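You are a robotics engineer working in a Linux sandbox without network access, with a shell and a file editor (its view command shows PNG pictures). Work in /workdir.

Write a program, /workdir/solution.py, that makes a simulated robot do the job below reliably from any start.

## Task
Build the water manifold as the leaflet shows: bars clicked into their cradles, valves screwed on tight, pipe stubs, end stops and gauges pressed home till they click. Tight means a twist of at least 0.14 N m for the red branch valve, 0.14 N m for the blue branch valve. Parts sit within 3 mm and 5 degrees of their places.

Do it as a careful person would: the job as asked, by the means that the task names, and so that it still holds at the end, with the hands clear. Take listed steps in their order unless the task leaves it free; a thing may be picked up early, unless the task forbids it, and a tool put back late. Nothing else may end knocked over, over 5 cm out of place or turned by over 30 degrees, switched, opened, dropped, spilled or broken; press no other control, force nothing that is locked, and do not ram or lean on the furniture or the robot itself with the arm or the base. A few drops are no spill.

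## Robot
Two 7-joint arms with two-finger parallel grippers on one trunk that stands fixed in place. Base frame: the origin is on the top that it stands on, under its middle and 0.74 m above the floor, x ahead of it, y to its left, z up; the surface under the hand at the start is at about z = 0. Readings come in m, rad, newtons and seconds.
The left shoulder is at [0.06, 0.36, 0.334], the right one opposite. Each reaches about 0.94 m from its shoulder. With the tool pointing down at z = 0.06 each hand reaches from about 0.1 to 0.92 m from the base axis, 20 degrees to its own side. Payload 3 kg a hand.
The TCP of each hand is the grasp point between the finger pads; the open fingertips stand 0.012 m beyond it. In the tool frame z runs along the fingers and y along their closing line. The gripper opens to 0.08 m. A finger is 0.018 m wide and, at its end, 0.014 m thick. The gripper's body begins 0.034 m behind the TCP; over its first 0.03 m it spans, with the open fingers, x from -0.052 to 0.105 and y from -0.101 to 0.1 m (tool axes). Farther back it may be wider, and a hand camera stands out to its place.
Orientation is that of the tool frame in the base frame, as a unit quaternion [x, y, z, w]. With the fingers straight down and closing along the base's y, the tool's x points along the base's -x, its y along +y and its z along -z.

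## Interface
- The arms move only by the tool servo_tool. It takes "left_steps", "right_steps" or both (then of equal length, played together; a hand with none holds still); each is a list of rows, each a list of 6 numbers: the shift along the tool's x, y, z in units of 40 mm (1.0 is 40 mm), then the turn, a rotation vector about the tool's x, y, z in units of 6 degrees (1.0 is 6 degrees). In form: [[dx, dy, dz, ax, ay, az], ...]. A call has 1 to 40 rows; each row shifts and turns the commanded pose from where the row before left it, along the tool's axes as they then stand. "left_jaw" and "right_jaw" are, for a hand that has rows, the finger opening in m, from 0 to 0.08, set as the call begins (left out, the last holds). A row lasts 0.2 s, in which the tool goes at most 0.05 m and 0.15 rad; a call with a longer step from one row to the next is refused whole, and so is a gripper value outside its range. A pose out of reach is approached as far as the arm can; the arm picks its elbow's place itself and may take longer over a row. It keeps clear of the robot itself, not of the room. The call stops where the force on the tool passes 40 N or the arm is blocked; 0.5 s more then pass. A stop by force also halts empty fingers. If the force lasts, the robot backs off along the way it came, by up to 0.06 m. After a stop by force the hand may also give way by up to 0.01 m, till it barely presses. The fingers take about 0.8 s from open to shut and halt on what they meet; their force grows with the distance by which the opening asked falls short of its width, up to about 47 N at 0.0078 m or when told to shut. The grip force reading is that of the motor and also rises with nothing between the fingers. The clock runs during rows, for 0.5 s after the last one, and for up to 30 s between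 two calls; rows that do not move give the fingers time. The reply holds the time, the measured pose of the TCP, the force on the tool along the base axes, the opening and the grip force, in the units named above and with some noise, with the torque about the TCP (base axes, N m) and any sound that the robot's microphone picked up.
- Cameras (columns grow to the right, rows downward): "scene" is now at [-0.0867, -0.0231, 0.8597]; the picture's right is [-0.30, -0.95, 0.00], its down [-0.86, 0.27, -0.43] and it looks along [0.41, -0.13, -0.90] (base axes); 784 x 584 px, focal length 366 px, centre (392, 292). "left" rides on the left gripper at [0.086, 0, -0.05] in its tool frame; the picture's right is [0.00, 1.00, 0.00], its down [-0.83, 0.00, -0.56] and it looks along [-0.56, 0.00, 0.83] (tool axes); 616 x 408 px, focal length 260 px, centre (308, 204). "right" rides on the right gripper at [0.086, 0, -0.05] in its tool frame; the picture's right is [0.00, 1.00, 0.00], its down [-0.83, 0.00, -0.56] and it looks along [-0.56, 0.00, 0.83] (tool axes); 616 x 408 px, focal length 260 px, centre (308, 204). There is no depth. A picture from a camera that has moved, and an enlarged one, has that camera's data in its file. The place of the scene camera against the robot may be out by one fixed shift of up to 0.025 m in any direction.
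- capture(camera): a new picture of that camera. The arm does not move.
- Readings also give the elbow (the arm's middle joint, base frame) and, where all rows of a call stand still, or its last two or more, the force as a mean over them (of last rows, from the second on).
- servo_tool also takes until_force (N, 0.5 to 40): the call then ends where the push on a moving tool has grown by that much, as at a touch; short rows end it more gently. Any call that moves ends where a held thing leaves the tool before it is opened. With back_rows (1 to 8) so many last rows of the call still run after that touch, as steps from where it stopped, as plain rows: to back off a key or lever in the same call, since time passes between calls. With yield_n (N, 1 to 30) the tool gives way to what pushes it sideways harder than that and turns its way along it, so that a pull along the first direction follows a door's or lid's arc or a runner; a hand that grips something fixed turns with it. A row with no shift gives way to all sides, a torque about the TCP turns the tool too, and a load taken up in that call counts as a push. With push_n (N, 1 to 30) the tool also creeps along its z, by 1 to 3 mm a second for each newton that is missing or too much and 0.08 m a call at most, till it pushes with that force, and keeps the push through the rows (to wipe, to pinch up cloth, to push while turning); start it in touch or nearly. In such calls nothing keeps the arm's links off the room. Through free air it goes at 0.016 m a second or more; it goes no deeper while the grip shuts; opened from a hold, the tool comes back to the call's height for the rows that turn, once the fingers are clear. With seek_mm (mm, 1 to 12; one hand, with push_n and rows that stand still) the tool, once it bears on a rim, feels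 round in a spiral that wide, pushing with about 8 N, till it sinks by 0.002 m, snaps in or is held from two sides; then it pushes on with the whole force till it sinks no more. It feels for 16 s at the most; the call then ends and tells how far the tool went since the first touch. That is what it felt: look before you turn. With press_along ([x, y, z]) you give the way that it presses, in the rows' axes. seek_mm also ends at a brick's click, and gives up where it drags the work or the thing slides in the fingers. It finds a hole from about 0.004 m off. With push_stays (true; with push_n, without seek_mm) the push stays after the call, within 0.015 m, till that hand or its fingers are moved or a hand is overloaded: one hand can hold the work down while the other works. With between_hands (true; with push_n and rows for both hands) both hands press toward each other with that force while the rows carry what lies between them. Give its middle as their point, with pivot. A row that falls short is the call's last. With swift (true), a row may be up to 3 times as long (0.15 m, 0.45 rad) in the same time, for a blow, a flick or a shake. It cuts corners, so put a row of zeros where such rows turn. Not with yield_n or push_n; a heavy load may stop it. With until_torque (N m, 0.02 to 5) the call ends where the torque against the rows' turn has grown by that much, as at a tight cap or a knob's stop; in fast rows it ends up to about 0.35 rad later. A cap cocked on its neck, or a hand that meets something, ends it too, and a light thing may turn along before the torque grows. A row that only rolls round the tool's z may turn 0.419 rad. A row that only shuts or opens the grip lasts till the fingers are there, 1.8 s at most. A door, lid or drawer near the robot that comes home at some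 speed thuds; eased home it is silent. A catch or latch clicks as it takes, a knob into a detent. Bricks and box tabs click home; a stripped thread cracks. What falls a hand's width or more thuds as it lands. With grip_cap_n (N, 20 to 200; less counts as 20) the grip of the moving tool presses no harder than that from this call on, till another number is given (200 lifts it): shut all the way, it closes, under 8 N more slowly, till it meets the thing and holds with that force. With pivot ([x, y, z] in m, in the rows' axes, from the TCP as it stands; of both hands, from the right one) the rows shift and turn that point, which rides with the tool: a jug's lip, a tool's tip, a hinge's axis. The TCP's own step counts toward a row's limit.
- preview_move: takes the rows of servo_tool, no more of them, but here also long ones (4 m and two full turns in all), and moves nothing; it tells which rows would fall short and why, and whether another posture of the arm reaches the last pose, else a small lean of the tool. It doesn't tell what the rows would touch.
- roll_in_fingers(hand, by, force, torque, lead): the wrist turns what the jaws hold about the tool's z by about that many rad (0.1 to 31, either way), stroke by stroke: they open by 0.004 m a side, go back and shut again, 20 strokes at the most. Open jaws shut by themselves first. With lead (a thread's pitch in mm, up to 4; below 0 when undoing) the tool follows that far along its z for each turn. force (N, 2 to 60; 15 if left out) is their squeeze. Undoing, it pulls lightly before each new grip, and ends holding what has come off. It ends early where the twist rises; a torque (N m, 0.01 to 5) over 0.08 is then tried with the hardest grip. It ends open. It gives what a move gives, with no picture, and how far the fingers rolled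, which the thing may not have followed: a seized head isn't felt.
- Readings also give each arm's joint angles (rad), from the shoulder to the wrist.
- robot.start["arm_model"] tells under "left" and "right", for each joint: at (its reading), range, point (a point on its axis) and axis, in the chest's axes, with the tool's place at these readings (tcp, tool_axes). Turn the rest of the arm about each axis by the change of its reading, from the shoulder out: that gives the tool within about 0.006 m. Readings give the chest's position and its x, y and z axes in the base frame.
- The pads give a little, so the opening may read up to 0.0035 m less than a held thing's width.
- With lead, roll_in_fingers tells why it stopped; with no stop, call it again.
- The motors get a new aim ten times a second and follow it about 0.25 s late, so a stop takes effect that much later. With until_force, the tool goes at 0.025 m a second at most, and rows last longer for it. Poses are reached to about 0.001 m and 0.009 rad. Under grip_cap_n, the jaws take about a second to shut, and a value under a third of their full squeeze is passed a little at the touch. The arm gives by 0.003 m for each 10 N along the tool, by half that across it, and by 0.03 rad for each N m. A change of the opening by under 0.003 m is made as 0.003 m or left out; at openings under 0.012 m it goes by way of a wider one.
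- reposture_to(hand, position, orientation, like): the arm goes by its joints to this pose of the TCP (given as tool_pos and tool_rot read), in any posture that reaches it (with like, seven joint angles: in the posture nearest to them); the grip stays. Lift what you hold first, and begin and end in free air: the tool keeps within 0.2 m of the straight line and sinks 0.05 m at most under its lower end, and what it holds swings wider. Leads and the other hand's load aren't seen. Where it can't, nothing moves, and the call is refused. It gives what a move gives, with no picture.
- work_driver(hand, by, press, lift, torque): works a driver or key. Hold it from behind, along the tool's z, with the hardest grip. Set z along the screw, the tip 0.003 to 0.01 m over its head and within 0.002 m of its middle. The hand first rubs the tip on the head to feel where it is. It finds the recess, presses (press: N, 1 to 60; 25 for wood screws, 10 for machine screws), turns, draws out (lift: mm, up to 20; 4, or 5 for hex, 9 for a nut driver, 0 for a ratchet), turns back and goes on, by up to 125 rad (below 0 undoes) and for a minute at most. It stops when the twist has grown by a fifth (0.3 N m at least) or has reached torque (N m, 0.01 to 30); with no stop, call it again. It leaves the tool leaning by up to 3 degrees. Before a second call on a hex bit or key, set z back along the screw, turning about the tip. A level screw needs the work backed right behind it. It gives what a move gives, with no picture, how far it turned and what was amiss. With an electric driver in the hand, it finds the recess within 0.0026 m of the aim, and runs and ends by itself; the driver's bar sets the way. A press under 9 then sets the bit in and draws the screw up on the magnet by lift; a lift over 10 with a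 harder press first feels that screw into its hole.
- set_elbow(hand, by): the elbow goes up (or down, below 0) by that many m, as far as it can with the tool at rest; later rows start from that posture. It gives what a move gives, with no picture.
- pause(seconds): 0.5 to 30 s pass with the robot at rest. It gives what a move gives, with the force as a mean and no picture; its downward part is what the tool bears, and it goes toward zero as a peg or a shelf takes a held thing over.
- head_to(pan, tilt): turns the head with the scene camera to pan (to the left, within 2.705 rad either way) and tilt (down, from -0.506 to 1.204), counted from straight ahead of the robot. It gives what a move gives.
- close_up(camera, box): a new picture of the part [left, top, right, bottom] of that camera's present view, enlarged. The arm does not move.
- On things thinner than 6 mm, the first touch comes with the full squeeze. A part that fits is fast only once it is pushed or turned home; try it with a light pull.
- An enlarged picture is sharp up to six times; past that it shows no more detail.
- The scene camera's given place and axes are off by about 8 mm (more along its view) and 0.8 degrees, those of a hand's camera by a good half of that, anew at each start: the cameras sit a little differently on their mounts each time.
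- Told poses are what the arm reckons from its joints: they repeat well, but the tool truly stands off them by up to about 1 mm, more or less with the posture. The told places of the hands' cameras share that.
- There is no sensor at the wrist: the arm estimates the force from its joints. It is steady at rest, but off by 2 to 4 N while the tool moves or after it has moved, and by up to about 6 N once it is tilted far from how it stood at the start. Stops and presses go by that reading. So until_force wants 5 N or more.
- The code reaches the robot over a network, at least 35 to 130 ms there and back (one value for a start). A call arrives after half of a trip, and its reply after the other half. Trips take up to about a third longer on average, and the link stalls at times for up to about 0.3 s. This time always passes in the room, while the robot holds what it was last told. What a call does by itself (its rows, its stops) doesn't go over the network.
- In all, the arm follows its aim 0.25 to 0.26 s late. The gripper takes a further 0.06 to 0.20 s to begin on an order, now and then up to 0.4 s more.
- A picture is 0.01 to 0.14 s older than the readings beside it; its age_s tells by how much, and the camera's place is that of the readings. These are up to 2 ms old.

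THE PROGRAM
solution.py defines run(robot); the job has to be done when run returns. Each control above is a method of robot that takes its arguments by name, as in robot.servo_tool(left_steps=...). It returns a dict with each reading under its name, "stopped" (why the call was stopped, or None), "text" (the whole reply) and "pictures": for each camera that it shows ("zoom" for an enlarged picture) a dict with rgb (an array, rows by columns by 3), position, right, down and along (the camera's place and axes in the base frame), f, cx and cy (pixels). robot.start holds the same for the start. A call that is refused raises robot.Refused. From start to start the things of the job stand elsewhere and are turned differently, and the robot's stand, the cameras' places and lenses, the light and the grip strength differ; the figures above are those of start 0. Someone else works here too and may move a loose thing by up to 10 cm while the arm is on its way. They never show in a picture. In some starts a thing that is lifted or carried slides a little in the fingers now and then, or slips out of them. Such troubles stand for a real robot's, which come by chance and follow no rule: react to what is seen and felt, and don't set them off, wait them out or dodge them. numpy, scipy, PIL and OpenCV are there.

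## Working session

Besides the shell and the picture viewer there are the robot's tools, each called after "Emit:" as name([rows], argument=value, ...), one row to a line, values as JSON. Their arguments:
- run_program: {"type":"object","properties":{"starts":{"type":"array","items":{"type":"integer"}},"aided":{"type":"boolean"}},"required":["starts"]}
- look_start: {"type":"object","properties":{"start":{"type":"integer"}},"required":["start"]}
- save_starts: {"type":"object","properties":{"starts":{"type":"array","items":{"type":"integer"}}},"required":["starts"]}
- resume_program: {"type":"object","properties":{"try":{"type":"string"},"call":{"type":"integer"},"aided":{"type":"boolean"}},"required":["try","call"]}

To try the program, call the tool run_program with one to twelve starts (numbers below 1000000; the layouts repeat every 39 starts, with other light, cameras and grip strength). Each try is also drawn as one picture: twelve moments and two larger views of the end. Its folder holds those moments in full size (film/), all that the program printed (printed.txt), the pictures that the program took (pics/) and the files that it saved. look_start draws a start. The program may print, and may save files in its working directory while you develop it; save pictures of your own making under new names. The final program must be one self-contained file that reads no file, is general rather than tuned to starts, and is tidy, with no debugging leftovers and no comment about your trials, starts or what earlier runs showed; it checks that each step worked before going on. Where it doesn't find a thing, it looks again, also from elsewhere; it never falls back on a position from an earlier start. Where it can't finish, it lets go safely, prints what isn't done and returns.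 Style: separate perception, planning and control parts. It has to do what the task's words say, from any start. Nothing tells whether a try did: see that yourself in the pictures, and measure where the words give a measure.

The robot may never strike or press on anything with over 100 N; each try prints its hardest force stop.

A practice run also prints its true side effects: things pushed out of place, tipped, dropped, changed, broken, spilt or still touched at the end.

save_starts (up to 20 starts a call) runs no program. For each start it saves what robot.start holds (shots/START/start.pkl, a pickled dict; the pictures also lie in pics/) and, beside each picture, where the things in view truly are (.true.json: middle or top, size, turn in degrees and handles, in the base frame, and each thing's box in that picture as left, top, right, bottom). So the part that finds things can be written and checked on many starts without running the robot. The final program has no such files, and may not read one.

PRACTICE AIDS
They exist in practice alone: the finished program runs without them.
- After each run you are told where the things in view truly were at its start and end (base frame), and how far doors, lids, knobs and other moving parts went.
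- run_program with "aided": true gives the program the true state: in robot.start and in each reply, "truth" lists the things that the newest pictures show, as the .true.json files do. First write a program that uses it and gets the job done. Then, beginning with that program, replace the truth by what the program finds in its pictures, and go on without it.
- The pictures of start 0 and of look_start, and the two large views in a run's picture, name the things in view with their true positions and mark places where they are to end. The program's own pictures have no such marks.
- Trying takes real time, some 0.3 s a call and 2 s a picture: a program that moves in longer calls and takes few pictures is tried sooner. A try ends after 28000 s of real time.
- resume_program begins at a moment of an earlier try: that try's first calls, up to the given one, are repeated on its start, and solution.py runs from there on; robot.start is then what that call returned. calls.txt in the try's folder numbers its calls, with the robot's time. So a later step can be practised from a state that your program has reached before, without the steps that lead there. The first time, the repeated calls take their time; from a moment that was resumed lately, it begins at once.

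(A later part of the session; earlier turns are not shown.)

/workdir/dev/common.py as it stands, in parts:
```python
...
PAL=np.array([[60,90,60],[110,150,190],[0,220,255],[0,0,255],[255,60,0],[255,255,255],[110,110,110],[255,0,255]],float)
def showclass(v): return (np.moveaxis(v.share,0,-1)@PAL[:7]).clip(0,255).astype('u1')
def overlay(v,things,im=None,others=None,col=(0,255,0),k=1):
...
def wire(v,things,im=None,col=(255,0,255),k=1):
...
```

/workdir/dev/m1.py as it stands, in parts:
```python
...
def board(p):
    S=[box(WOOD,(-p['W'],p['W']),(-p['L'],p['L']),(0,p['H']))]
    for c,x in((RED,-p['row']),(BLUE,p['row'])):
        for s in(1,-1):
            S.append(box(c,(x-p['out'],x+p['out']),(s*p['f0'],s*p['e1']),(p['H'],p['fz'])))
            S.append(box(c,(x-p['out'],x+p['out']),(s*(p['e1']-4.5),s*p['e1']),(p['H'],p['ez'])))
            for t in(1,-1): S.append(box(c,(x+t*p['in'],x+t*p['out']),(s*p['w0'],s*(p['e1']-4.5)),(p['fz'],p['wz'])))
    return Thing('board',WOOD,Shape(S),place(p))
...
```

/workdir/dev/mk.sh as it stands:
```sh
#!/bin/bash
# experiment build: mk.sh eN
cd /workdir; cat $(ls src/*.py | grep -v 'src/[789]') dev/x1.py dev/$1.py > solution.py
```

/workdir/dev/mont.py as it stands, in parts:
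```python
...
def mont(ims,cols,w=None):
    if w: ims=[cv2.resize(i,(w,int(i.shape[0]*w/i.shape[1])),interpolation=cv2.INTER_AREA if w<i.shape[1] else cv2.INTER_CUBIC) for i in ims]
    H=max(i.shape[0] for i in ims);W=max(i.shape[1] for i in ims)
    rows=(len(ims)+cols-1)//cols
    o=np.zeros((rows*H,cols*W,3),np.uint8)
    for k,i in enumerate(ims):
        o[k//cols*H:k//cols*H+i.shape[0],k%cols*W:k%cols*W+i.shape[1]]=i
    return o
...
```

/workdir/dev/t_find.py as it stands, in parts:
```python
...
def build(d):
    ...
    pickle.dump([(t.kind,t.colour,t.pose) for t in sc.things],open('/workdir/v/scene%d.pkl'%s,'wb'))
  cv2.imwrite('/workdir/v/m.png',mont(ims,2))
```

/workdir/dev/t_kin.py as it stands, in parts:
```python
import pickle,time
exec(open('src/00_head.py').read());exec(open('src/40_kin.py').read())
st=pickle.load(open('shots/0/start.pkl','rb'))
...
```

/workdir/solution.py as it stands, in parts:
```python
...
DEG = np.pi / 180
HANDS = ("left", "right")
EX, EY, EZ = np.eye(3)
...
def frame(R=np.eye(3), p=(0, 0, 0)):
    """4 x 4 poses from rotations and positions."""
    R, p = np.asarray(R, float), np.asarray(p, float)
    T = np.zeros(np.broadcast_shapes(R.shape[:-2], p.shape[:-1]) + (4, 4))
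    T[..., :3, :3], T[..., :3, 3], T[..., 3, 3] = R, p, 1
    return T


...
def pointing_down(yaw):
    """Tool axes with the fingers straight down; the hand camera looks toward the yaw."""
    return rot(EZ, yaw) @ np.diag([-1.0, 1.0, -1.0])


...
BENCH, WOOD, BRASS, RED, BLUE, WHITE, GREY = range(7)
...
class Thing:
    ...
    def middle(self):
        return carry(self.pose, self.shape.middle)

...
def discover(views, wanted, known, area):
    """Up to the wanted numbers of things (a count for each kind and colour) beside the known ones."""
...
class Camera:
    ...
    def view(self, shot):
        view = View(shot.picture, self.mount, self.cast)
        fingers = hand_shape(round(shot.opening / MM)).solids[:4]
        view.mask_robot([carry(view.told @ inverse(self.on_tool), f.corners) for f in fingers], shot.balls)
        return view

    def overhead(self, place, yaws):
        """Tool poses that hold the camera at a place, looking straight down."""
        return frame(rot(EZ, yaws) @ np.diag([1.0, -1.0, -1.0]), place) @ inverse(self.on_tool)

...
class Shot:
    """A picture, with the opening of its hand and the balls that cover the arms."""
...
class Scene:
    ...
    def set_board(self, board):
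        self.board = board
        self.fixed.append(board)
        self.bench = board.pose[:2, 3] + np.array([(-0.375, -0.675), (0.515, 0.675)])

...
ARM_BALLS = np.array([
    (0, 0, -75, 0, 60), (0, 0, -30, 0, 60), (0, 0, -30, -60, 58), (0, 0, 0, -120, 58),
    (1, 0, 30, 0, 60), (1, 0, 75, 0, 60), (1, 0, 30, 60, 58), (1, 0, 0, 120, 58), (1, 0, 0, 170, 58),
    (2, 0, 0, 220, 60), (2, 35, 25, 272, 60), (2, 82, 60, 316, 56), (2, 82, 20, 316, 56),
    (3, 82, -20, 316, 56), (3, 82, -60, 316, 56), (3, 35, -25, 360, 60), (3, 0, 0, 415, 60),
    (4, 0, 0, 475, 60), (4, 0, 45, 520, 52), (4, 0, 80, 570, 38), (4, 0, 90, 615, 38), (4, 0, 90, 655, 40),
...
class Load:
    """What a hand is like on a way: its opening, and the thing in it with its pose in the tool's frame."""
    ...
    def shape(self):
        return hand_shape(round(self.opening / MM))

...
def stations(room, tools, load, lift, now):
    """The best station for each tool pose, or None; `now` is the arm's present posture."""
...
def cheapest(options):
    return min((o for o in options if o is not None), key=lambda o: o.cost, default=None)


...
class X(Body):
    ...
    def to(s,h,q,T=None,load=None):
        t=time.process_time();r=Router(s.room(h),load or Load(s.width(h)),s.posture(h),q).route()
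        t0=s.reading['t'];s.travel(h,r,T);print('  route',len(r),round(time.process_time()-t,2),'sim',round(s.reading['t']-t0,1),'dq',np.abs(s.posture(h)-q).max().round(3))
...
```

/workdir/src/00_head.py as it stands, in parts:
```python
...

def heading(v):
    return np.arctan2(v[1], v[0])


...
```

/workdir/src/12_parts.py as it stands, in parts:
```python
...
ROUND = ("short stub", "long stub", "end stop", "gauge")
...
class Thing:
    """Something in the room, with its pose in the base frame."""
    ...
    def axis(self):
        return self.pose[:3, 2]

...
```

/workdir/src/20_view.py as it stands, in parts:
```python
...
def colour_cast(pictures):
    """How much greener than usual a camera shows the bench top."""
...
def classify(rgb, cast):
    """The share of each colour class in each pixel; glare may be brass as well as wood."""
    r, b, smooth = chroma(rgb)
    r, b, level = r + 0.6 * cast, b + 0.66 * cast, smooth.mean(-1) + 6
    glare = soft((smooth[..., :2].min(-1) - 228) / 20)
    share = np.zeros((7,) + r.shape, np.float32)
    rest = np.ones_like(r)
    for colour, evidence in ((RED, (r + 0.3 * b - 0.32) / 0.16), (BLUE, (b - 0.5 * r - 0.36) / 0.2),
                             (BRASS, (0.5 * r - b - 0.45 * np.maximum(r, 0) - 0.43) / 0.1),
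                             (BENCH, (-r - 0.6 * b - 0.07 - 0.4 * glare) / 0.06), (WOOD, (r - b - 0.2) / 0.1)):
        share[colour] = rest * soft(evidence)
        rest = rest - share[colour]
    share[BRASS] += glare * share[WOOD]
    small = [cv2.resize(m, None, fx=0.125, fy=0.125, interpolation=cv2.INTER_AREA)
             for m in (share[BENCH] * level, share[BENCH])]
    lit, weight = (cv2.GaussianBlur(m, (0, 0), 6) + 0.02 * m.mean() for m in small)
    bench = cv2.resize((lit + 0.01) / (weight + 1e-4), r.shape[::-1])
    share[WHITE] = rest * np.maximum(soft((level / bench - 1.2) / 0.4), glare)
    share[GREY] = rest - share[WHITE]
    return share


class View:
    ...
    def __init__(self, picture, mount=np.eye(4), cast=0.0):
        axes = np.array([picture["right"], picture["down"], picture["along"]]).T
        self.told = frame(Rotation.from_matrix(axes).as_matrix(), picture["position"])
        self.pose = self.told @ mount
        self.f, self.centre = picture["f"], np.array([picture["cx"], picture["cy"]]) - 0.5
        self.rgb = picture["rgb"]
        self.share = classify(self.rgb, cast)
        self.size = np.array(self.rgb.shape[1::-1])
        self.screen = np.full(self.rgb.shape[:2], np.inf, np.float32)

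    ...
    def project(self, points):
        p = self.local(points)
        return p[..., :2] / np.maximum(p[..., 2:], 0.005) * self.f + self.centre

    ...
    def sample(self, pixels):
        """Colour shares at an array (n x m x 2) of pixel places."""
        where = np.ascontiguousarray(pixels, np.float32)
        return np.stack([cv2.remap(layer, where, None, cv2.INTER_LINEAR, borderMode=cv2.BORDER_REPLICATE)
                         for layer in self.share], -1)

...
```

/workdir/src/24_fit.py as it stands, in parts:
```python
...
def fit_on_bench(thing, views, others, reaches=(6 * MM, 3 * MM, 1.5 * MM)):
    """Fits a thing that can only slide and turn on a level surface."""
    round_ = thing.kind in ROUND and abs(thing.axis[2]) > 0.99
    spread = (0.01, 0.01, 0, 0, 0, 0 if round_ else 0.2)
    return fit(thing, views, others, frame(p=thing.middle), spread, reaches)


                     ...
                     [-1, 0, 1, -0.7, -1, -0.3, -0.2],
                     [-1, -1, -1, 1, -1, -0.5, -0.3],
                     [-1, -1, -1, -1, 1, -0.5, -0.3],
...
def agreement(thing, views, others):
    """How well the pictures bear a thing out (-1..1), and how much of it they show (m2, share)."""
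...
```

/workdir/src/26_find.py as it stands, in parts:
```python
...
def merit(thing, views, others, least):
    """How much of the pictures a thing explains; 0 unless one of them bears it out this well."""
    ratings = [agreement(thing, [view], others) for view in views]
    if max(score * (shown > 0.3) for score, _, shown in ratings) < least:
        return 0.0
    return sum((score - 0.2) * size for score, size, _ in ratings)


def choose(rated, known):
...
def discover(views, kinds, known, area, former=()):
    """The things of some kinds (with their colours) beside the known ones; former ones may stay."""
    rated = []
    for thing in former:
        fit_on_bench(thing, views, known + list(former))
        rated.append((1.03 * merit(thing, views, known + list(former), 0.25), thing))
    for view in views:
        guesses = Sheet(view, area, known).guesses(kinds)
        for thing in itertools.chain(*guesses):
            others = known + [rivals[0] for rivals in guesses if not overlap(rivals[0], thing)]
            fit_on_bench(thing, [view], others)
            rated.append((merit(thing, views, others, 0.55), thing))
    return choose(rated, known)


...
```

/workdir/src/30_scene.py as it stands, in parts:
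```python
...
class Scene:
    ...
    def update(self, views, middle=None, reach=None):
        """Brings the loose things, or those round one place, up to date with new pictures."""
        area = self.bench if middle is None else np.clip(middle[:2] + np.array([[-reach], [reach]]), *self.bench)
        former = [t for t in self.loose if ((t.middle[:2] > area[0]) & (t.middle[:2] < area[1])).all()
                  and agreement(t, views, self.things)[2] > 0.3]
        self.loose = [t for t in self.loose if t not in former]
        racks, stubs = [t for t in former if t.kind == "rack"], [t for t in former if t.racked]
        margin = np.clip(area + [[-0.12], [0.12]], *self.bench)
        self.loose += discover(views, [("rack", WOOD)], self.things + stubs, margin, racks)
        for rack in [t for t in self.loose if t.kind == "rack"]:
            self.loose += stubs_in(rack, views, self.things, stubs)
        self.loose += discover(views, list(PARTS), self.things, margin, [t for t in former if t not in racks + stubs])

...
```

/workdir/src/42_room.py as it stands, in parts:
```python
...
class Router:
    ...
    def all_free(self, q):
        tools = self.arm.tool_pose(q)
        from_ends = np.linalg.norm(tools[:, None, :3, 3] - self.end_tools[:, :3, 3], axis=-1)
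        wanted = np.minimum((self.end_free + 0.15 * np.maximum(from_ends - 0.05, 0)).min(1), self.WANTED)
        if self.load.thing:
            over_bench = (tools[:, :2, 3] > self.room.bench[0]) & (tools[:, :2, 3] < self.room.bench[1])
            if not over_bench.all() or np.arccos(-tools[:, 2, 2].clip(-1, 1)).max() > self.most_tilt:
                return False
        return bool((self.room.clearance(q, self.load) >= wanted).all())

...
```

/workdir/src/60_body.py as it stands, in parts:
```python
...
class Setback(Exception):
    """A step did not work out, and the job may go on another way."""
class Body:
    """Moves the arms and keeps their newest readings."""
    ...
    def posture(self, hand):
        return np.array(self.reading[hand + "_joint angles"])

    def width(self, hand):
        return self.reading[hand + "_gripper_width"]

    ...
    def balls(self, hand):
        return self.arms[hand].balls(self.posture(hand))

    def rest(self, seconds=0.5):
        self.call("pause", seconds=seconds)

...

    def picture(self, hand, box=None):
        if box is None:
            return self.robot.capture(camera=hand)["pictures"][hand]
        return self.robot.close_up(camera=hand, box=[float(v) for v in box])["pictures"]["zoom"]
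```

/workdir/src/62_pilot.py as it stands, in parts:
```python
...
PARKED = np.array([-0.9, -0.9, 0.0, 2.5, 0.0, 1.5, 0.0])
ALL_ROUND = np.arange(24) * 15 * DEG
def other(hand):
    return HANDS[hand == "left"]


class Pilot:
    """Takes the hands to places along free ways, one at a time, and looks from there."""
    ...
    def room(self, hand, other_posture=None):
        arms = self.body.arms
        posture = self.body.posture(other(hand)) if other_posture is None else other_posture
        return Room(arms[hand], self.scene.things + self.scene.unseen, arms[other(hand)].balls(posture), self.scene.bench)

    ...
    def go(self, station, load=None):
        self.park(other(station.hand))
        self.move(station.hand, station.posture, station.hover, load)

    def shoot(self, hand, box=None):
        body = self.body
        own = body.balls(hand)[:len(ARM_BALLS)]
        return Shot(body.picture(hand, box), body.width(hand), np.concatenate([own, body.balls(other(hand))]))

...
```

```bash
cd /workdir && python3 - <<'E'
import re
def sub(p,a,b,n=1):
    s=open(p).read();assert a in s,(p,a);open(p,'w').write(s.replace(a,b,n))
sub('src/60_body.py','''    def picture(self, hand, box=None):
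        if box is None:
            return self.robot.capture(camera=hand)["pictures"][hand]
        return self.robot.close_up(camera=hand, box=[float(v) for v in box])["pictures"]["zoom"]
''','''    def picture(self, hand, box=None):
        if box is None:
            return self.robot.capture(camera=hand)["pictures"][hand]
        return self.robot.close_up(camera=hand, box=[float(v) for v in box])["pictures"]["zoom"]

    def fine_picture(self, hand):
        """The whole view at twice its size, put together from four enlarged quarters."""
        h, w = np.array(self.robot.start["pictures"][hand]["rgb"].shape[:2]) / 2
        quarters = [[self.picture(hand, (x, y, x + w, y + h)) for x in (0, w)] for y in (0, h)]
        return {**quarters[0][0], "rgb": np.vstack([np.hstack([q["rgb"] for q in row]) for row in quarters])}
''')
sub('src/20_view.py','''        self.share = classify(self.rgb, cast)
''','''        self.share = (255 * classify(self.rgb, cast)).clip(0, 255).round().astype(np.uint8)
''')
sub('src/20_view.py','''for layer in self.share], -1)''','''for layer in self.share], -1) / np.float32(255)''')
sub('src/20_view.py','''    lit, weight = (cv2.GaussianBlur(m, (0, 0), 6) + 0.02 * m.mean() for m in small)''','''    lit, weight = (cv2.GaussianBlur(m, (0, 0), len(m) / 8) + 0.02 * m.mean() for m in small)''')
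sub('dev/common.py',"np.moveaxis(v.share,0,-1)@","np.moveaxis(v.share,0,-1)/255@")
s=open('src/62_pilot.py').read()
a=s.index('    def shoot(self');
s=s[:a]+'''    def shot(self, hand, picture):
        own = self.body.balls(hand)[:len(ARM_BALLS)]
        return Shot(picture, self.body.width(hand), np.concatenate([own, self.body.balls(other(hand))]))

    def reach(self, hand, tools):
        """Takes a hand to the handiest of some tool poses, if it can get to one."""
        load = Load(self.body.width(hand))
        station = cheapest(stations(self.room(hand, PARKED), tools, load, 0.0, self.body.posture(hand)))
        if station is None:
            return False
        try:
            self.go(station)
        except Setback:
            return False
        self.body.rest()
        return True

    def shoot_over(self, hand, places, height=0.45):
        """Pictures straight down from above those of the places that the hand gets to."""
        return [self.shot(hand, self.body.fine_picture(hand)) for x, y in places
                if self.reach(hand, self.cameras[hand].overhead((x, y, height), ALL_ROUND))]

    def find_board(self):
        """Looks down on the middle of the bench till the board is seen."""
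        for hand, x, y in (("left", 0.33, 0.0), ("left", 0.3, 0.2), ("right", 0.3, -0.2), ("right", 0.4, 0.0)):
            camera = self.cameras[hand]
            for shot in self.shoot_over(hand, [(x, y)], 0.5):
                camera.cast = colour_cast([shot.picture])
                found = discover([camera.view(shot)], [("board", WOOD)], self.scene.fixed, ((0.05, -0.6), (0.6, 0.6)))
                if found:
                    return found[0]
        raise Setback("the board is nowhere to be seen")

    def sweep(self, hand, offset=(0, 0)):
        """Pictures of one hand's half of the bench."""
        side, y = self.body.arms[hand].side, self.scene.board.middle[1]
        places = [(0.2, y + side * 0.12), (0.42, y + side * 0.12), (0.52, y + side * 0.42), (0.27, y + side * 0.45)]
        return self.shoot_over(hand, np.add(places + [(0.08, side * 0.62)] * int(side * y > -0.15), offset))

    def circle(self, hand):
        """Pictures of the board from all sides."""
        above = self.scene.board.middle + 0.15 * EZ
        return [self.shot(hand, self.body.picture(hand)) for yaw in ALL_ROUND[3::6]
                if self.reach(hand, frame(pointing_down(yaw + np.array([0, -20, 20]) * DEG), above))]
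'''
open('src/62_pilot.py','w').write(s)
E
cat > dev/e7.py <<'E'
def run(robot):
    t0=time.time();b=Body(robot);p=Pilot(b);start={k:v for k,v in robot.start.items() if k!='pictures'}
    p.scene.set_board(p.find_board());out={}
    for h in HANDS: out[h]=(p.sweep(h),p.circle(h))
    dump={h:[[(dict(s.picture,rgb=cv2.imencode('.png',s.picture['rgb'])[1]),s.opening,s.balls) for s in l] for l in out[h]] for h in HANDS}
    pickle.dump(dict(shots=dump,start=start,board=p.scene.board.pose,on_tool={h:c.on_tool for h,c in p.cameras.items()}),open('survey.pkl','wb'))
    print([len(l) for h in HANDS for l in out[h]],round(time.time()-t0))
E
bash dev/mk.sh e7; python3 -c "import ast;ast.parse(open('/workdir/solution.py').read())"; df -h /workdir | tail -1
```

```text
/dev/vda        252G  2.0G   80G   3% /
```

Emit:
run_program(starts=[6,7,8,9,10,11,12,13])

```text
start 6: the program ran to its end; ended at 86 s after 95 calls; force stops 0; side effects: none; picture: runs/025_start6/film.png
truly, at the start (base frame, m): hot manifold bar middle [0.117, 0.06, 0.02], turned -77.0 degrees; red branch valve middle [0.471, 0.108, 0.014], turned -38.0 degrees; long red pipe stub middle [0.38, 0.276, 0.055], turned -91.0 degrees; pressure gauge middle [0.321, 0.02, 0.02], turned -147.0 degrees; red branch valve middle [0.271, 0.1, 0.029], turned -57.0 degrees; short red pipe stub middle [0.379, 0.216, 0.04], turned -91.0 degrees; end stop middle [0.478, 0.048, 0.013], turned -93.0 degrees; red branch valve middle [0.277, 0.275, 0.014], turned 106.0 degrees; short red pipe stub middle [0.378, 0.156, 0.04], turned -91.0 degrees; end stop middle [0.479, 0.214, 0.013], turned -55.0 degrees; blue branch valve middle [0.301, -0.327, 0.014], turned 44.0 degrees; short blue pipe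 stub middle [0.406, -0.373, 0.04], turned -90.0 degrees; end stop middle [0.485, -0.31, 0.013], turned -68.0 degrees; blue branch valve middle [0.633, -0.516, 0.014], turned 87.0 degrees; short blue pipe stub middle [0.406, -0.433, 0.04], turned -90.0 degrees; end stop middle [0.548, -0.412, 0.013], turned -102.0 degrees
truly, at the end (base frame, m): hot manifold bar middle [0.117, 0.06, 0.02], turned -77.0 degrees; red branch valve middle [0.471, 0.108, 0.014], turned -38.0 degrees; long red pipe stub middle [0.38, 0.276, 0.055], turned -91.0 degrees; pressure gauge middle [0.321, 0.02, 0.02], turned -147.0 degrees; red branch valve middle [0.271, 0.1, 0.029], turned -57.0 degrees; short red pipe stub middle [0.379, 0.216, 0.04], turned -91.0 degrees; end stop middle [0.478, 0.048, 0.013], turned -93.0 degrees; red branch valve middle [0.277, 0.275, 0.014], turned 106.0 degrees; short red pipe stub middle [0.378, 0.156, 0.04], turned -91.0 degrees; end stop middle [0.479, 0.214, 0.013], turned -55.0 degrees; cold manifold bar middle [0.216, -0.504, 0.014], turned 98.0 degrees; blue branch valve middle [0.301, -0.327, 0.014], turned 44.0 degrees; short blue pipe stub middle [0.406, -0.373, 0.04], turned -90.0 degrees; end stop middle [0.485, -0.31, 0.013], turned -68.0 degrees; blue branch valve middle [0.633, -0.516, 0.014], turned 87.0 degrees; short blue pipe stub middle [0.406, -0.433, 0.04], turned -90.0 degrees
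[4, 4, 5, 4] 70

start 7: the program ran to its end; ended at 91 s after 96 calls; force stops 0; side effects: none; picture: runs/025_start7/film.png
truly, at the start (base frame, m): hot manifold bar middle [0.155, 0.073, 0.02], turned -98.0 degrees; red branch valve middle [0.495, -0.049, 0.014], turned 102.0 degrees; long red pipe stub middle [0.382, 0.142, 0.055], turned -76.0 degrees; pressure gauge middle [0.296, -0.023, 0.02], turned 92.0 degrees; red branch valve middle [0.294, 0.067, 0.029], turned -94.0 degrees; short red pipe stub middle [0.396, 0.084, 0.04], turned -76.0 degrees; end stop middle [0.355, -0.066, 0.013], turned -80.0 degrees; red branch valve middle [0.546, 0.087, 0.014], turned -141.0 degrees; short red pipe stub middle [0.41, 0.026, 0.04], turned -76.0 degrees; end stop middle [0.481, 0.181, 0.013], turned -102.0 degrees; cold manifold bar middle [0.098, -0.57, 0.014], turned 133.0 degrees; blue branch valve middle [0.378, -0.435, 0.014], turned 111.0 degrees; short blue pipe stub middle [0.381, -0.516, 0.04], turned -74.0 degrees; end stop middle [0.499, -0.477, 0.013], turned -116.0 degrees; blue branch valve middle [0.277, -0.588, 0.014], turned -5.0 degrees; short blue pipe stub middle [0.398, -0.574, 0.04], turned -74.0 degrees
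truly, at the end (base frame, m): hot manifold bar middle [0.155, 0.073, 0.02], turned -98.0 degrees; red branch valve middle [0.495, -0.049, 0.014], turned 102.0 degrees; long red pipe stub middle [0.382, 0.142, 0.055], turned -76.0 degrees; pressure gauge middle [0.296, -0.023, 0.02], turned 92.0 degrees; red branch valve middle [0.294, 0.067, 0.029], turned -94.0 degrees; short red pipe stub middle [0.396, 0.084, 0.04], turned -76.0 degrees; end stop middle [0.355, -0.066, 0.013], turned -80.0 degrees; red branch valve middle [0.546, 0.087, 0.014], turned -141.0 degrees; short red pipe stub middle [0.41, 0.026, 0.04], turned -76.0 degrees; end stop middle [0.481, 0.181, 0.013], turned -102.0 degrees; cold manifold bar middle [0.098, -0.57, 0.014], turned 133.0 degrees; blue branch valve middle [0.378, -0.435, 0.014], turned 111.0 degrees; short blue pipe stub middle [0.381, -0.516, 0.04], turned -74.0 degrees; end stop middle [0.499, -0.477, 0.013], turned -116.0 degrees; blue branch valve middle [0.277, -0.588, 0.014], turned -5.0 degrees; short blue pipe stub middle [0.398, -0.574, 0.04], turned -74.0 degrees
[4, 4, 5, 4] 70

start 8: the program ran to its end; ended at 92 s after 97 calls; force stops 0; side effects: none; picture: runs/025_start8/film.png
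truly, at the start (base frame, m): hot manifold bar middle [0.155, 0.055, 0.02], turned -75.0 degrees; red branch valve middle [0.254, -0.038, 0.014], turned 170.0 degrees; long red pipe stub middle [0.416, 0.088, 0.055], turned -90.0 degrees; pressure gauge middle [0.457, -0.171, 0.02], turned -97.0 degrees; red branch valve middle [0.307, 0.056, 0.029], turned -93.0 degrees; short red pipe stub middle [0.416, 0.028, 0.04], turned -90.0 degrees; end stop middle [0.504, 0.041, 0.013], turned -105.0 degrees; red branch valve middle [0.319, 0.142, 0.014], turned -172.0 degrees; short red pipe stub middle [0.415, -0.032, 0.04], turned -90.0 degrees; end stop middle [0.442, 0.171, 0.013], turned -122.0 degrees; cold manifold bar middle [0.108, -0.484, 0.014], turned 177.0 degrees; blue branch valve middle [0.425, -0.38, 0.014], turned -103.0 degrees; short blue pipe stub middle [0.382, -0.503, 0.04], turned -89.0 degrees; end stop middle [0.448, -0.459, 0.013], turned -117.0 degrees; blue branch valve middle [0.696, -0.59, 0.014], turned -49.0 degrees; short blue pipe stub middle [0.383, -0.563, 0.04], turned -89.0 degrees
truly, at the end (base frame, m): hot manifold bar middle [0.155, 0.055, 0.02], turned -75.0 degrees; red branch valve middle [0.254, -0.038, 0.014], turned 170.0 degrees; long red pipe stub middle [0.416, 0.088, 0.055], turned -90.0 degrees; pressure gauge middle [0.457, -0.171, 0.02], turned -97.0 degrees; red branch valve middle [0.307, 0.056, 0.029], turned -93.0 degrees; short red pipe stub middle [0.416, 0.028, 0.04], turned -90.0 degrees; end stop middle [0.504, 0.041, 0.013], turned -105.0 degrees; red branch valve middle [0.319, 0.142, 0.014], turned -172.0 degrees; short red pipe stub middle [0.415, -0.032, 0.04], turned -90.0 degrees; end stop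 middle [0.442, 0.171, 0.013], turned -122.0 degrees; cold manifold bar middle [0.108, -0.484, 0.014], turned 177.0 degrees; blue branch valve middle [0.425, -0.38, 0.014], turned -103.0 degrees; short blue pipe stub middle [0.382, -0.503, 0.04], turned -89.0 degrees; end stop middle [0.448, -0.459, 0.013], turned -117.0 degrees; blue branch valve middle [0.696, -0.59, 0.014], turned -49.0 degrees; short blue pipe stub middle [0.383, -0.563, 0.04], turned -89.0 degrees
[4, 4, 5, 4] 71

start 9: the program ran to its end; ended at 82 s after 91 calls; force stops 0; side effects: none; picture: runs/025_start9/film.png
truly, at the start (base frame, m): hot manifold bar middle [0.157, -0.034, 0.02], turned -105.0 degrees; red branch valve middle [0.327, -0.078, 0.014], turned -9.0 degrees; long red pipe stub middle [0.397, 0.15, 0.055], turned -91.0 degrees; pressure gauge middle [0.476, -0.256, 0.02], turned 21.0 degrees; red branch valve middle [0.288, 0.1, 0.014], turned -113.0 degrees; short red pipe stub middle [0.396, 0.09, 0.04], turned -91.0 degrees; end stop middle [0.435, -0.054, 0.013], turned -118.0 degrees; red branch valve middle [0.337, 0.275, 0.014], turned -54.0 degrees; short red pipe stub middle [0.396, 0.03, 0.04], turned -91.0 degrees; end stop middle [0.522, 0.009, 0.013], turned -106.0 degrees; blue branch valve middle [0.36, -0.425, 0.014], turned 87.0 degrees; short blue pipe stub middle [0.349, -0.514, 0.04], turned -105.0 degrees; end stop middle [0.427, -0.5, 0.013], turned -60.0 degrees; blue branch valve middle [0.534, -0.636, 0.014], turned -80.0 degrees; short blue pipe stub middle [0.334, -0.572, 0.04], turned -105.0 degrees; end stop middle [0.537, -0.521, 0.013], turned -52.0 degrees
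truly, at the end (base frame, m): hot manifold bar middle [0.157, -0.034, 0.02], turned -105.0 degrees; red branch valve middle [0.327, -0.078, 0.014], turned -9.0 degrees; long red pipe stub middle [0.397, 0.15, 0.055], turned -91.0 degrees; pressure gauge middle [0.476, -0.256, 0.02], turned 21.0 degrees; red branch valve middle [0.288, 0.1, 0.014], turned -113.0 degrees; short red pipe stub middle [0.396, 0.09, 0.04], turned -91.0 degrees; end stop middle [0.435, -0.054, 0.013], turned -118.0 degrees; red branch valve middle [0.337, 0.275, 0.014], turned -54.0 degrees; short red pipe stub middle [0.396, 0.03, 0.04], turned -91.0 degrees; end stop middle [0.522, 0.009, 0.013], turned -106.0 degrees; cold manifold bar middle [0.109, -0.582, 0.014], turned 51.0 degrees; blue branch valve middle [0.36, -0.425, 0.014], turned 87.0 degrees; short blue pipe stub middle [0.349, -0.514, 0.04], turned -105.0 degrees; end stop middle [0.427, -0.5, 0.013], turned -60.0 degrees; blue branch valve middle [0.534, -0.636, 0.014], turned -80.0 degrees; short blue pipe stub middle [0.334, -0.572, 0.04], turned -105.0 degrees
[4, 4, 5, 2] 64

start 10: the program ran to its end; ended at 79 s after 88 calls; force stops 0; side effects: none; picture: runs/025_start10/film.png
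truly, at the start (base frame, m): hot manifold bar middle [0.223, 0.045, 0.02], turned -90.0 degrees; red branch valve middle [0.153, -0.043, 0.014], turned -18.0 degrees; long red pipe stub middle [0.346, 0.132, 0.055], turned -76.0 degrees; pressure gauge middle [0.287, -0.08, 0.02], turned 170.0 degrees; red branch valve middle [0.392, -0.062, 0.029], turned -112.0 degrees; short red pipe stub middle [0.361, 0.074, 0.04], turned -76.0 degrees; end stop middle [0.463, 0.096, 0.013], turned -51.0 degrees; red branch valve middle [0.542, 0.147, 0.014], turned -34.0 degrees; short red pipe stub middle [0.376, 0.015, 0.04], turned -76.0 degrees; end stop middle [0.449, 0.203, 0.013], turned -110.0 degrees; blue branch valve middle [0.461, -0.355, 0.014], turned -116.0 degrees; short blue pipe stub middle [0.39, -0.518, 0.04], turned -76.0 degrees; end stop middle [0.525, -0.44, 0.013], turned -97.0 degrees; blue branch valve middle [0.578, -0.516, 0.014], turned -171.0 degrees; short blue pipe stub middle [0.404, -0.577, 0.04], turned -76.0 degrees; end stop middle [0.509, -0.547, 0.013], turned -67.0 degrees
truly, at the end (base frame, m): hot manifold bar middle [0.223, 0.045, 0.02], turned -90.0 degrees; red branch valve middle [0.153, -0.043, 0.014], turned -18.0 degrees; long red pipe stub middle [0.346, 0.132, 0.055], turned -76.0 degrees; pressure gauge middle [0.287, -0.08, 0.02], turned 170.0 degrees; red branch valve middle [0.392, -0.062, 0.029], turned -112.0 degrees; short red pipe stub middle [0.361, 0.074, 0.04], turned -76.0 degrees; end stop middle [0.463, 0.096, 0.013], turned -51.0 degrees; red branch valve middle [0.542, 0.147, 0.014], turned -34.0 degrees; short red pipe stub middle [0.376, 0.015, 0.04], turned -76.0 degrees; end stop middle [0.449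, 0.203, 0.013], turned -110.0 degrees; cold manifold bar middle [0.116, -0.517, 0.014], turned 18.0 degrees; blue branch valve middle [0.461, -0.355, 0.014], turned -116.0 degrees; short blue pipe stub middle [0.39, -0.518, 0.04], turned -76.0 degrees; end stop middle [0.525, -0.44, 0.013], turned -97.0 degrees; blue branch valve middle [0.578, -0.516, 0.014], turned -171.0 degrees; short blue pipe stub middle [0.404, -0.577, 0.04], turned -76.0 degrees
[4, 4, 5, 1] 62

start 11: the program ran to its end; ended at 88 s after 95 calls; force stops 0; side effects: none; picture: runs/025_start11/film.png
truly, at the start (base frame, m): hot manifold bar middle [0.254, 0.151, 0.02], turned -81.0 degrees; red branch valve middle [0.143, -0.018, 0.014], turned -100.0 degrees; long red pipe stub middle [0.389, 0.25, 0.055], turned -92.0 degrees; pressure gauge middle [0.359, 0.036, 0.02], turned 45.0 degrees; red branch valve middle [0.596, 0.173, 0.014], turned 63.0 degrees; short red pipe stub middle [0.387, 0.19, 0.04], turned -92.0 degrees; end stop middle [0.498, 0.115, 0.013], turned -78.0 degrees; red branch valve middle [0.552, 0.317, 0.014], turned 162.0 degrees; short red pipe stub middle [0.386, 0.13, 0.04], turned -92.0 degrees; end stop middle [0.444, 0.191, 0.013], turned -85.0 degrees; cold manifold bar middle [0.166, -0.476, 0.014], turned 16.0 degrees; blue branch valve middle [0.537, -0.213, 0.014], turned -179.0 degrees; short blue pipe stub middle [0.4, -0.428, 0.04], turned -92.0 degrees; end stop middle [0.488, -0.409, 0.013], turned -96.0 degrees; blue branch valve middle [0.311, -0.573, 0.014], turned 177.0 degrees; short blue pipe stub middle [0.397, -0.488, 0.04], turned -92.0 degrees
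truly, at the end (base frame, m): hot manifold bar middle [0.254, 0.151, 0.02], turned -81.0 degrees; red branch valve middle [0.143, -0.018, 0.014], turned -100.0 degrees; long red pipe stub middle [0.389, 0.25, 0.055], turned -92.0 degrees; pressure gauge middle [0.359, 0.036, 0.02], turned 45.0 degrees; red branch valve middle [0.596, 0.173, 0.014], turned 63.0 degrees; short red pipe stub middle [0.387, 0.19, 0.04], turned -92.0 degrees; end stop middle [0.498, 0.115, 0.013], turned -78.0 degrees; red branch valve middle [0.552, 0.317, 0.014], turned 162.0 degrees; short red pipe stub middle [0.386, 0.13, 0.04], turned -92.0 degrees; end stop middle [0.444, 0.191, 0.013], turned -85.0 degrees; cold manifold bar middle [0.166, -0.476, 0.014], turned 16.0 degrees; blue branch valve middle [0.537, -0.213, 0.014], turned -179.0 degrees; short blue pipe stub middle [0.4, -0.428, 0.04], turned -92.0 degrees; end stop middle [0.488, -0.409, 0.013], turned -96.0 degrees; blue branch valve middle [0.311, -0.573, 0.014], turned 177.0 degrees; short blue pipe stub middle [0.397, -0.488, 0.04], turned -92.0 degrees
[4, 4, 5, 4] 69

start 12: the program ran to its end; ended at 82 s after 93 calls; force stops 0; side effects: none; picture: runs/025_start12/film.png
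truly, at the start (base frame, m): hot manifold bar middle [0.177, 0.087, 0.02], turned -82.0 degrees; red branch valve middle [0.295, 0.034, 0.014], turned 75.0 degrees; long red pipe stub middle [0.394, 0.22, 0.055], turned -78.0 degrees; pressure gauge middle [0.473, -0.036, 0.02], turned 57.0 degrees; red branch valve middle [0.293, 0.132, 0.029], turned -55.0 degrees; short red pipe stub middle [0.406, 0.162, 0.04], turned -78.0 degrees; end stop middle [0.528, 0.163, 0.013], turned -57.0 degrees; red branch valve middle [0.569, 0.279, 0.014], turned 116.0 degrees; short red pipe stub middle [0.419, 0.103, 0.04], turned -78.0 degrees; end stop middle [0.593, 0.167, 0.013], turned -124.0 degrees; blue branch valve middle [0.444, -0.278, 0.014], turned -18.0 degrees; short blue pipe stub middle [0.359, -0.381, 0.04], turned -74.0 degrees; end stop middle [0.468, -0.384, 0.013], turned -88.0 degrees; blue branch valve middle [0.553, -0.395, 0.014], turned 132.0 degrees; short blue pipe stub middle [0.375, -0.438, 0.04], turned -74.0 degrees; end stop middle [0.461, -0.502, 0.013], turned -97.0 degrees
truly, at the end (base frame, m): hot manifold bar middle [0.177, 0.087, 0.02], turned -82.0 degrees; red branch valve middle [0.295, 0.034, 0.014], turned 75.0 degrees; long red pipe stub middle [0.394, 0.22, 0.055], turned -78.0 degrees; pressure gauge middle [0.473, -0.036, 0.02], turned 57.0 degrees; red branch valve middle [0.293, 0.132, 0.029], turned -55.0 degrees; short red pipe stub middle [0.406, 0.162, 0.04], turned -78.0 degrees; end stop middle [0.528, 0.163, 0.013], turned -57.0 degrees; red branch valve middle [0.569, 0.279, 0.014], turned 116.0 degrees; short red pipe stub middle [0.419, 0.103, 0.04], turned -78.0 degrees; end stop middle [0.593, 0.167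, 0.013], turned -124.0 degrees; cold manifold bar middle [0.185, -0.546, 0.014], turned 126.0 degrees; blue branch valve middle [0.444, -0.278, 0.014], turned -18.0 degrees; short blue pipe stub middle [0.359, -0.381, 0.04], turned -74.0 degrees; end stop middle [0.468, -0.384, 0.013], turned -88.0 degrees; blue branch valve middle [0.553, -0.395, 0.014], turned 132.0 degrees; short blue pipe stub middle [0.375, -0.438, 0.04], turned -74.0 degrees
[4, 4, 5, 4] 66

start 13: the program ran to its end; ended at 91 s after 97 calls; force stops 0; side effects: none; picture: runs/025_start13/film.png
truly, at the start (base frame, m): hot manifold bar middle [0.153, 0.088, 0.02], turned -76.0 degrees; red branch valve middle [0.513, -0.198, 0.014], turned 71.0 degrees; long red pipe stub middle [0.36, 0.118, 0.055], turned -67.0 degrees; pressure gauge middle [0.318, -0.078, 0.02], turned -65.0 degrees; red branch valve middle [0.276, 0.085, 0.014], turned 63.0 degrees; short red pipe stub middle [0.384, 0.063, 0.04], turned -67.0 degrees; end stop middle [0.488, 0.086, 0.013], turned -71.0 degrees; red branch valve middle [0.648, 0.101, 0.014], turned 171.0 degrees; short red pipe stub middle [0.407, 0.008, 0.04], turned -67.0 degrees; end stop middle [0.504, 0.184, 0.013], turned -90.0 degrees; cold manifold bar middle [0.179, -0.51, 0.014], turned -178.0 degrees; blue branch valve middle [0.432, -0.249, 0.014], turned -121.0 degrees; short blue pipe stub middle [0.361, -0.483, 0.04], turned -101.0 degrees; end stop middle [0.489, -0.483, 0.013], turned -79.0 degrees; blue branch valve middle [0.342, -0.712, 0.014], turned 130.0 degrees; short blue pipe stub middle [0.35, -0.542, 0.04], turned -101.0 degrees
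truly, at the end (base frame, m): hot manifold bar middle [0.153, 0.088, 0.02], turned -76.0 degrees; red branch valve middle [0.513, -0.198, 0.014], turned 71.0 degrees; long red pipe stub middle [0.36, 0.118, 0.055], turned -67.0 degrees; pressure gauge middle [0.318, -0.078, 0.02], turned -65.0 degrees; red branch valve middle [0.276, 0.085, 0.014], turned 63.0 degrees; short red pipe stub middle [0.384, 0.063, 0.04], turned -67.0 degrees; end stop middle [0.488, 0.086, 0.013], turned -71.0 degrees; red branch valve middle [0.648, 0.101, 0.014], turned 171.0 degrees; short red pipe stub middle [0.407, 0.008, 0.04], turned -67.0 degrees; end stop middle [0.504, 0.184, 0.013], turned -90.0 degrees; cold manifold bar middle [0.179, -0.51, 0.014], turned -178.0 degrees; blue branch valve middle [0.432, -0.249, 0.014], turned -121.0 degrees; short blue pipe stub middle [0.361, -0.483, 0.04], turned -101.0 degrees; end stop middle [0.489, -0.483, 0.013], turned -79.0 degrees; blue branch valve middle [0.342, -0.712, 0.014], turned 130.0 degrees; short blue pipe stub middle [0.35, -0.542, 0.04], turned -101.0 degrees
[4, 4, 5, 4] 70
```

```bash
cd /workdir && ls runs/025_start6 && python3 - <<'E'
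def sub(p,a,b,n=1):
    s=open(p).read();assert a in s,(p,a);open(p,'w').write(s.replace(a,b,n))
sub('src/24_fit.py','''                     [-1, -1, -1, 1, -1, -0.5, -0.3],''','''                     [-1, 0, -0.7, 1, -1, -0.5, -0.3],''')
sub('src/26_find.py','''    return sum((score - 0.2) * size for score, size, _ in ratings)''','''    odd = thing.axis[2] < -0.5 or (thing.kind in ROUND and thing.axis[2] < 0.9)
    return (0.8 if odd else 1.0) * sum((score - 0.2) * size for score, size, _ in ratings)''')
E
(python3 dev/t_find.py runs/025_start{6,7,8,9} > v/a.txt 2>&1; cp v/m.png v/m1.png) & (sleep 5; python3 dev/t_find.py runs/025_start{10,11,12,13} > v/b.txt 2>&1) ; wait; cat v/a.txt v/b.txt
```

```text
calls.txt
film
film.png
pics
printed.txt
solution.py
survey.pkl
6 25 t 4.2 23.8 missing {} extra {('gauge', 5): 3} 0.91 0.87 0.83 0.80 0.78 0.91 0.89 0.91 0.76 0.82 0.76 0.82 0.79 0.86 0.67 0.84 0.92 0.89 0.85 0.78 0.81 0.86 0.55 0.38 0.89
7 22 t 4.5 24.0 missing {} extra {} 0.88 0.87 0.84 0.93 0.89 0.76 0.74 0.75 0.73 0.76 0.72 0.77 0.77 0.74 0.89 0.58 0.76 0.90 0.78 0.79 0.82 0.74
8 23 t 4.1 22.1 missing {} extra {('end stop', 2): 1} 0.84 0.87 0.75 0.82 0.75 0.92 0.92 0.93 0.78 0.61 0.74 0.83 0.82 0.73 0.93 0.68 0.90 0.75 0.81 0.80 0.78 0.83 0.25
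9 23 t 3.6 26.1 missing {} extra {('gauge', 5): 1} 0.90 0.91 0.77 0.78 0.75 0.94 0.86 0.92 0.83 0.61 0.81 0.88 0.80 0.77 0.84 0.60 0.92 0.84 0.86 0.93 0.83 0.81 -0.86
10 22 t 4.2 25.8 missing {} extra {} 0.91 0.89 0.93 0.91 0.92 0.80 0.79 0.74 0.83 0.63 0.71 0.86 0.82 0.77 0.71 0.95 0.67 0.77 0.80 0.95 0.77 0.85
11 24 t 4.3 26.6 missing {} extra {('gauge', 5): 2} 0.87 0.87 0.79 0.79 0.81 0.92 0.90 0.85 0.61 0.53 0.80 0.68 0.78 0.88 0.79 0.80 0.92 0.89 0.82 0.79 0.76 0.78 0.33 0.24
12 23 t 3.5 26.2 missing {} extra {('gauge', 5): 1} 0.84 0.87 0.78 0.74 0.76 0.94 0.93 0.85 0.73 0.75 0.77 0.83 0.73 0.82 0.66 0.78 0.90 0.83 0.82 0.82 0.81 0.49 0.67
13 23 t 4.0 24.3 missing {} extra {('gauge', 5): 1} 0.94 0.92 0.95 0.95 0.83 0.69 0.60 0.61 0.81 0.69 0.83 0.63 0.79 0.82 0.86 0.74 0.86 0.79 0.89 0.85 0.86 0.86 0.27
```

```bash
cd /workdir && cat > dev/t_dbg.py <<'E'
from t_find import *
ims=[]
for d in sys.argv[1:]:
  s=int(d.split('start')[1]);sc,W,N,D=build(d)
  things=[Thing(*t) for t in pickle.load(open('v/scene%d.pkl'%s,'rb'))]
  for kind in('gauge','end stop'):
    ts=[t for t in things if t.kind==kind]
    for t in ts[(2 if kind=='gauge' else 4):]:
      print(s,t,t.middle.round(3),t.axis.round(1),[tuple(np.round([a[0],a[2]],2)) for v in W for a in [agreement(t,[v],things)] if a[2]>0])
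      v=max(W,key=lambda v:agreement(t,[v],things)[0]);p=t.middle
      u=v.project(p).astype(int);im=wire(v,[t]);c=showclass(v)
      f=lambda m:cv2.getRectSubPix(m,(140,140),u.tolist())
      ims.append(np.vstack([f(im),f(c)]))
cv2.imwrite('v/m.png',np.hstack(ims))
E
python3 dev/t_dbg.py runs/025_start{6,8,9,11,12,13} | sed 's/np.float64//g'
```

```text
6 gauge [ 0.636 -0.665  0.018] [-0.9 -0.4  0.3] [((-1.0), (1.0)), ((0.89), (0.97))]
6 gauge [ 0.808 -0.645  0.018] [-0.9 -0.4  0.3] [((-0.85), (1.0)), ((0.92), (0.88))]
6 gauge [ 0.824 -0.328  0.018] [-0.7  0.6  0.3] [((0.89), (0.55))]
8 end stop [0.267 0.43  0.012] [-0.7  0.8  0. ] [((-0.27), (0.24)), ((0.92), (1.0)), ((-0.22), (1.0))]
9 gauge [ 0.489 -0.679  0.018] [-0.9  0.   0.3] [((-0.98), (0.58)), ((-0.96), (0.76)), ((-0.84), (0.33)), ((-0.47), (0.13))]
11 gauge [0.145 0.439 0.018] [ 0.1 -0.9  0.3] [((0.78), (1.0)), ((-1.0), (1.0))]
11 gauge [-0.069 -0.714  0.018] [0.9 0.3 0.3] [((0.84), (0.82)), ((-0.12), (1.0)), ((-0.75), (1.0))]
12 gauge [0.731 0.442 0.018] [-0.1 -0.9  0.3] [((0.87), (0.92)), ((-1.0), (0.72))]
13 gauge [ 0.07  -0.62   0.018] [0.2 0.9 0.3] [((0.73), (1.0)), ((-0.12), (1.0)), ((-0.04), (0.15)), ((-0.28), (1.0)), ((-0.28), (1.0))]
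```

View /workdir/v/m.png

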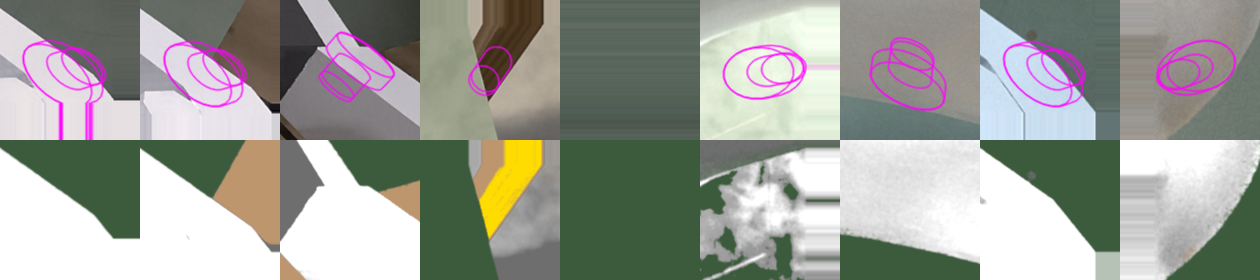

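```bash
cd /workdir && python3 - <<'E'
def sub(p,a,b,n=1):
    s=open(p).read();assert a in s,(p,a);open(p,'w').write(s.replace(a,b,n))
sub('src/26_find.py','''    if max(score * (shown > 0.3) for score, _, shown in ratings) < least:
        return 0.0
''','''    if max(score * (shown > 0.3) for score, _, shown in ratings) < least:
        return 0.0
    if min(score * (shown > 0.7) for score, _, shown in ratings) < -0.5:
        return 0.0
''')
sub('src/26_find.py','''            fit_on_bench(thing, [view], others)
            rated.append((merit(thing, views, others, 0.55), thing))''','''            support = fit_on_bench(thing, [view], others)
            if support > 0.4 and within(thing.middle, area, 0.01):
                rated.append((merit(thing, views, others, 0.55), thing))''')
sub('src/26_find.py','1.03 * merit','1.08 * merit')
sub('src/00_head.py','''def heading(v):''','''def within(points, area, margin=0.0):
    """Whether points lie over an area, given by two corners, and this far from its edge."""
    xy = np.asarray(points)[..., :2]
    return ((xy > np.add(area[0], margin)) & (xy < np.subtract(area[1], margin))).all(-1)


def heading(v):''')
sub('src/30_scene.py','''if ((t.middle[:2] > area[0]) & (t.middle[:2] < area[1])).all()
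                  and agreement(t, views, self.things)[2] > 0.3]''','''if within(t.middle, area) and agreement(t, views, self.things)[2] > 0.4]''')
sub('src/42_room.py','''            over_bench = (tools[:, :2, 3] > self.room.bench[0]) & (tools[:, :2, 3] < self.room.bench[1])
            if not over_bench.all() or np.arccos(-tools[:, 2, 2].clip(-1, 1)).max() > self.most_tilt:
''','''            over_bench = within(tools[:, :3, 3], self.room.bench)
            if not over_bench.all() or np.arccos(-tools[:, 2, 2].clip(-1, 1)).max() > self.most_tilt:
''')
sub('dev/t_find.py',"cv2.imwrite('/workdir/v/m.png',mont(ims,2))","cv2.imwrite('/workdir/v/m%s.png'%s,mont(ims,2))")
E
(python3 dev/t_find.py runs/025_start{6,7,8,9} > v/a.txt 2>&1) & (python3 dev/t_find.py runs/025_start{10,11,12,13} > v/b.txt 2>&1) ; wait; cat v/a.txt v/b.txt | cut -c1-90; python3 - <<'E'
import cv2,numpy as np
cv2.imwrite('/workdir/v/m.png',np.vstack([cv2.imread('/workdir/v/m9.png'),cv2.imread('/workdir/v/m13.png')]))
E
```

```text
6 22 t 4.0 21.6 missing {} extra {} 0.91 0.87 0.83 0.80 0.78 0.91 0.89 0.91 0.76 0.80 0.76
7 22 t 4.3 22.2 missing {} extra {} 0.88 0.87 0.84 0.93 0.89 0.76 0.74 0.75 0.72 0.76 0.72
8 22 t 3.9 22.3 missing {} extra {} 0.84 0.87 0.75 0.82 0.75 0.92 0.92 0.93 0.78 0.61 0.74
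9 22 t 3.9 25.4 missing {} extra {} 0.90 0.91 0.77 0.78 0.75 0.94 0.86 0.92 0.83 0.61 0.81
10 22 t 3.9 22.9 missing {} extra {} 0.92 0.89 0.93 0.91 0.92 0.80 0.79 0.74 0.83 0.62 0.7
11 23 t 4.4 24.3 missing {('bar', 3): 1} extra {('end stop', 2): 2} 0.87 0.87 0.79 0.79 0.
   BAD hot manifold bar [0.254, 0.151, 0.02] 0 0.635
12 22 t 4.2 25.9 missing {} extra {} 0.84 0.87 0.78 0.74 0.76 0.94 0.93 0.85 0.73 0.75 0.7
13 22 t 4.2 24.8 missing {} extra {} 0.94 0.92 0.95 0.95 0.83 0.69 0.60 0.61 0.81 0.66 0.8
```

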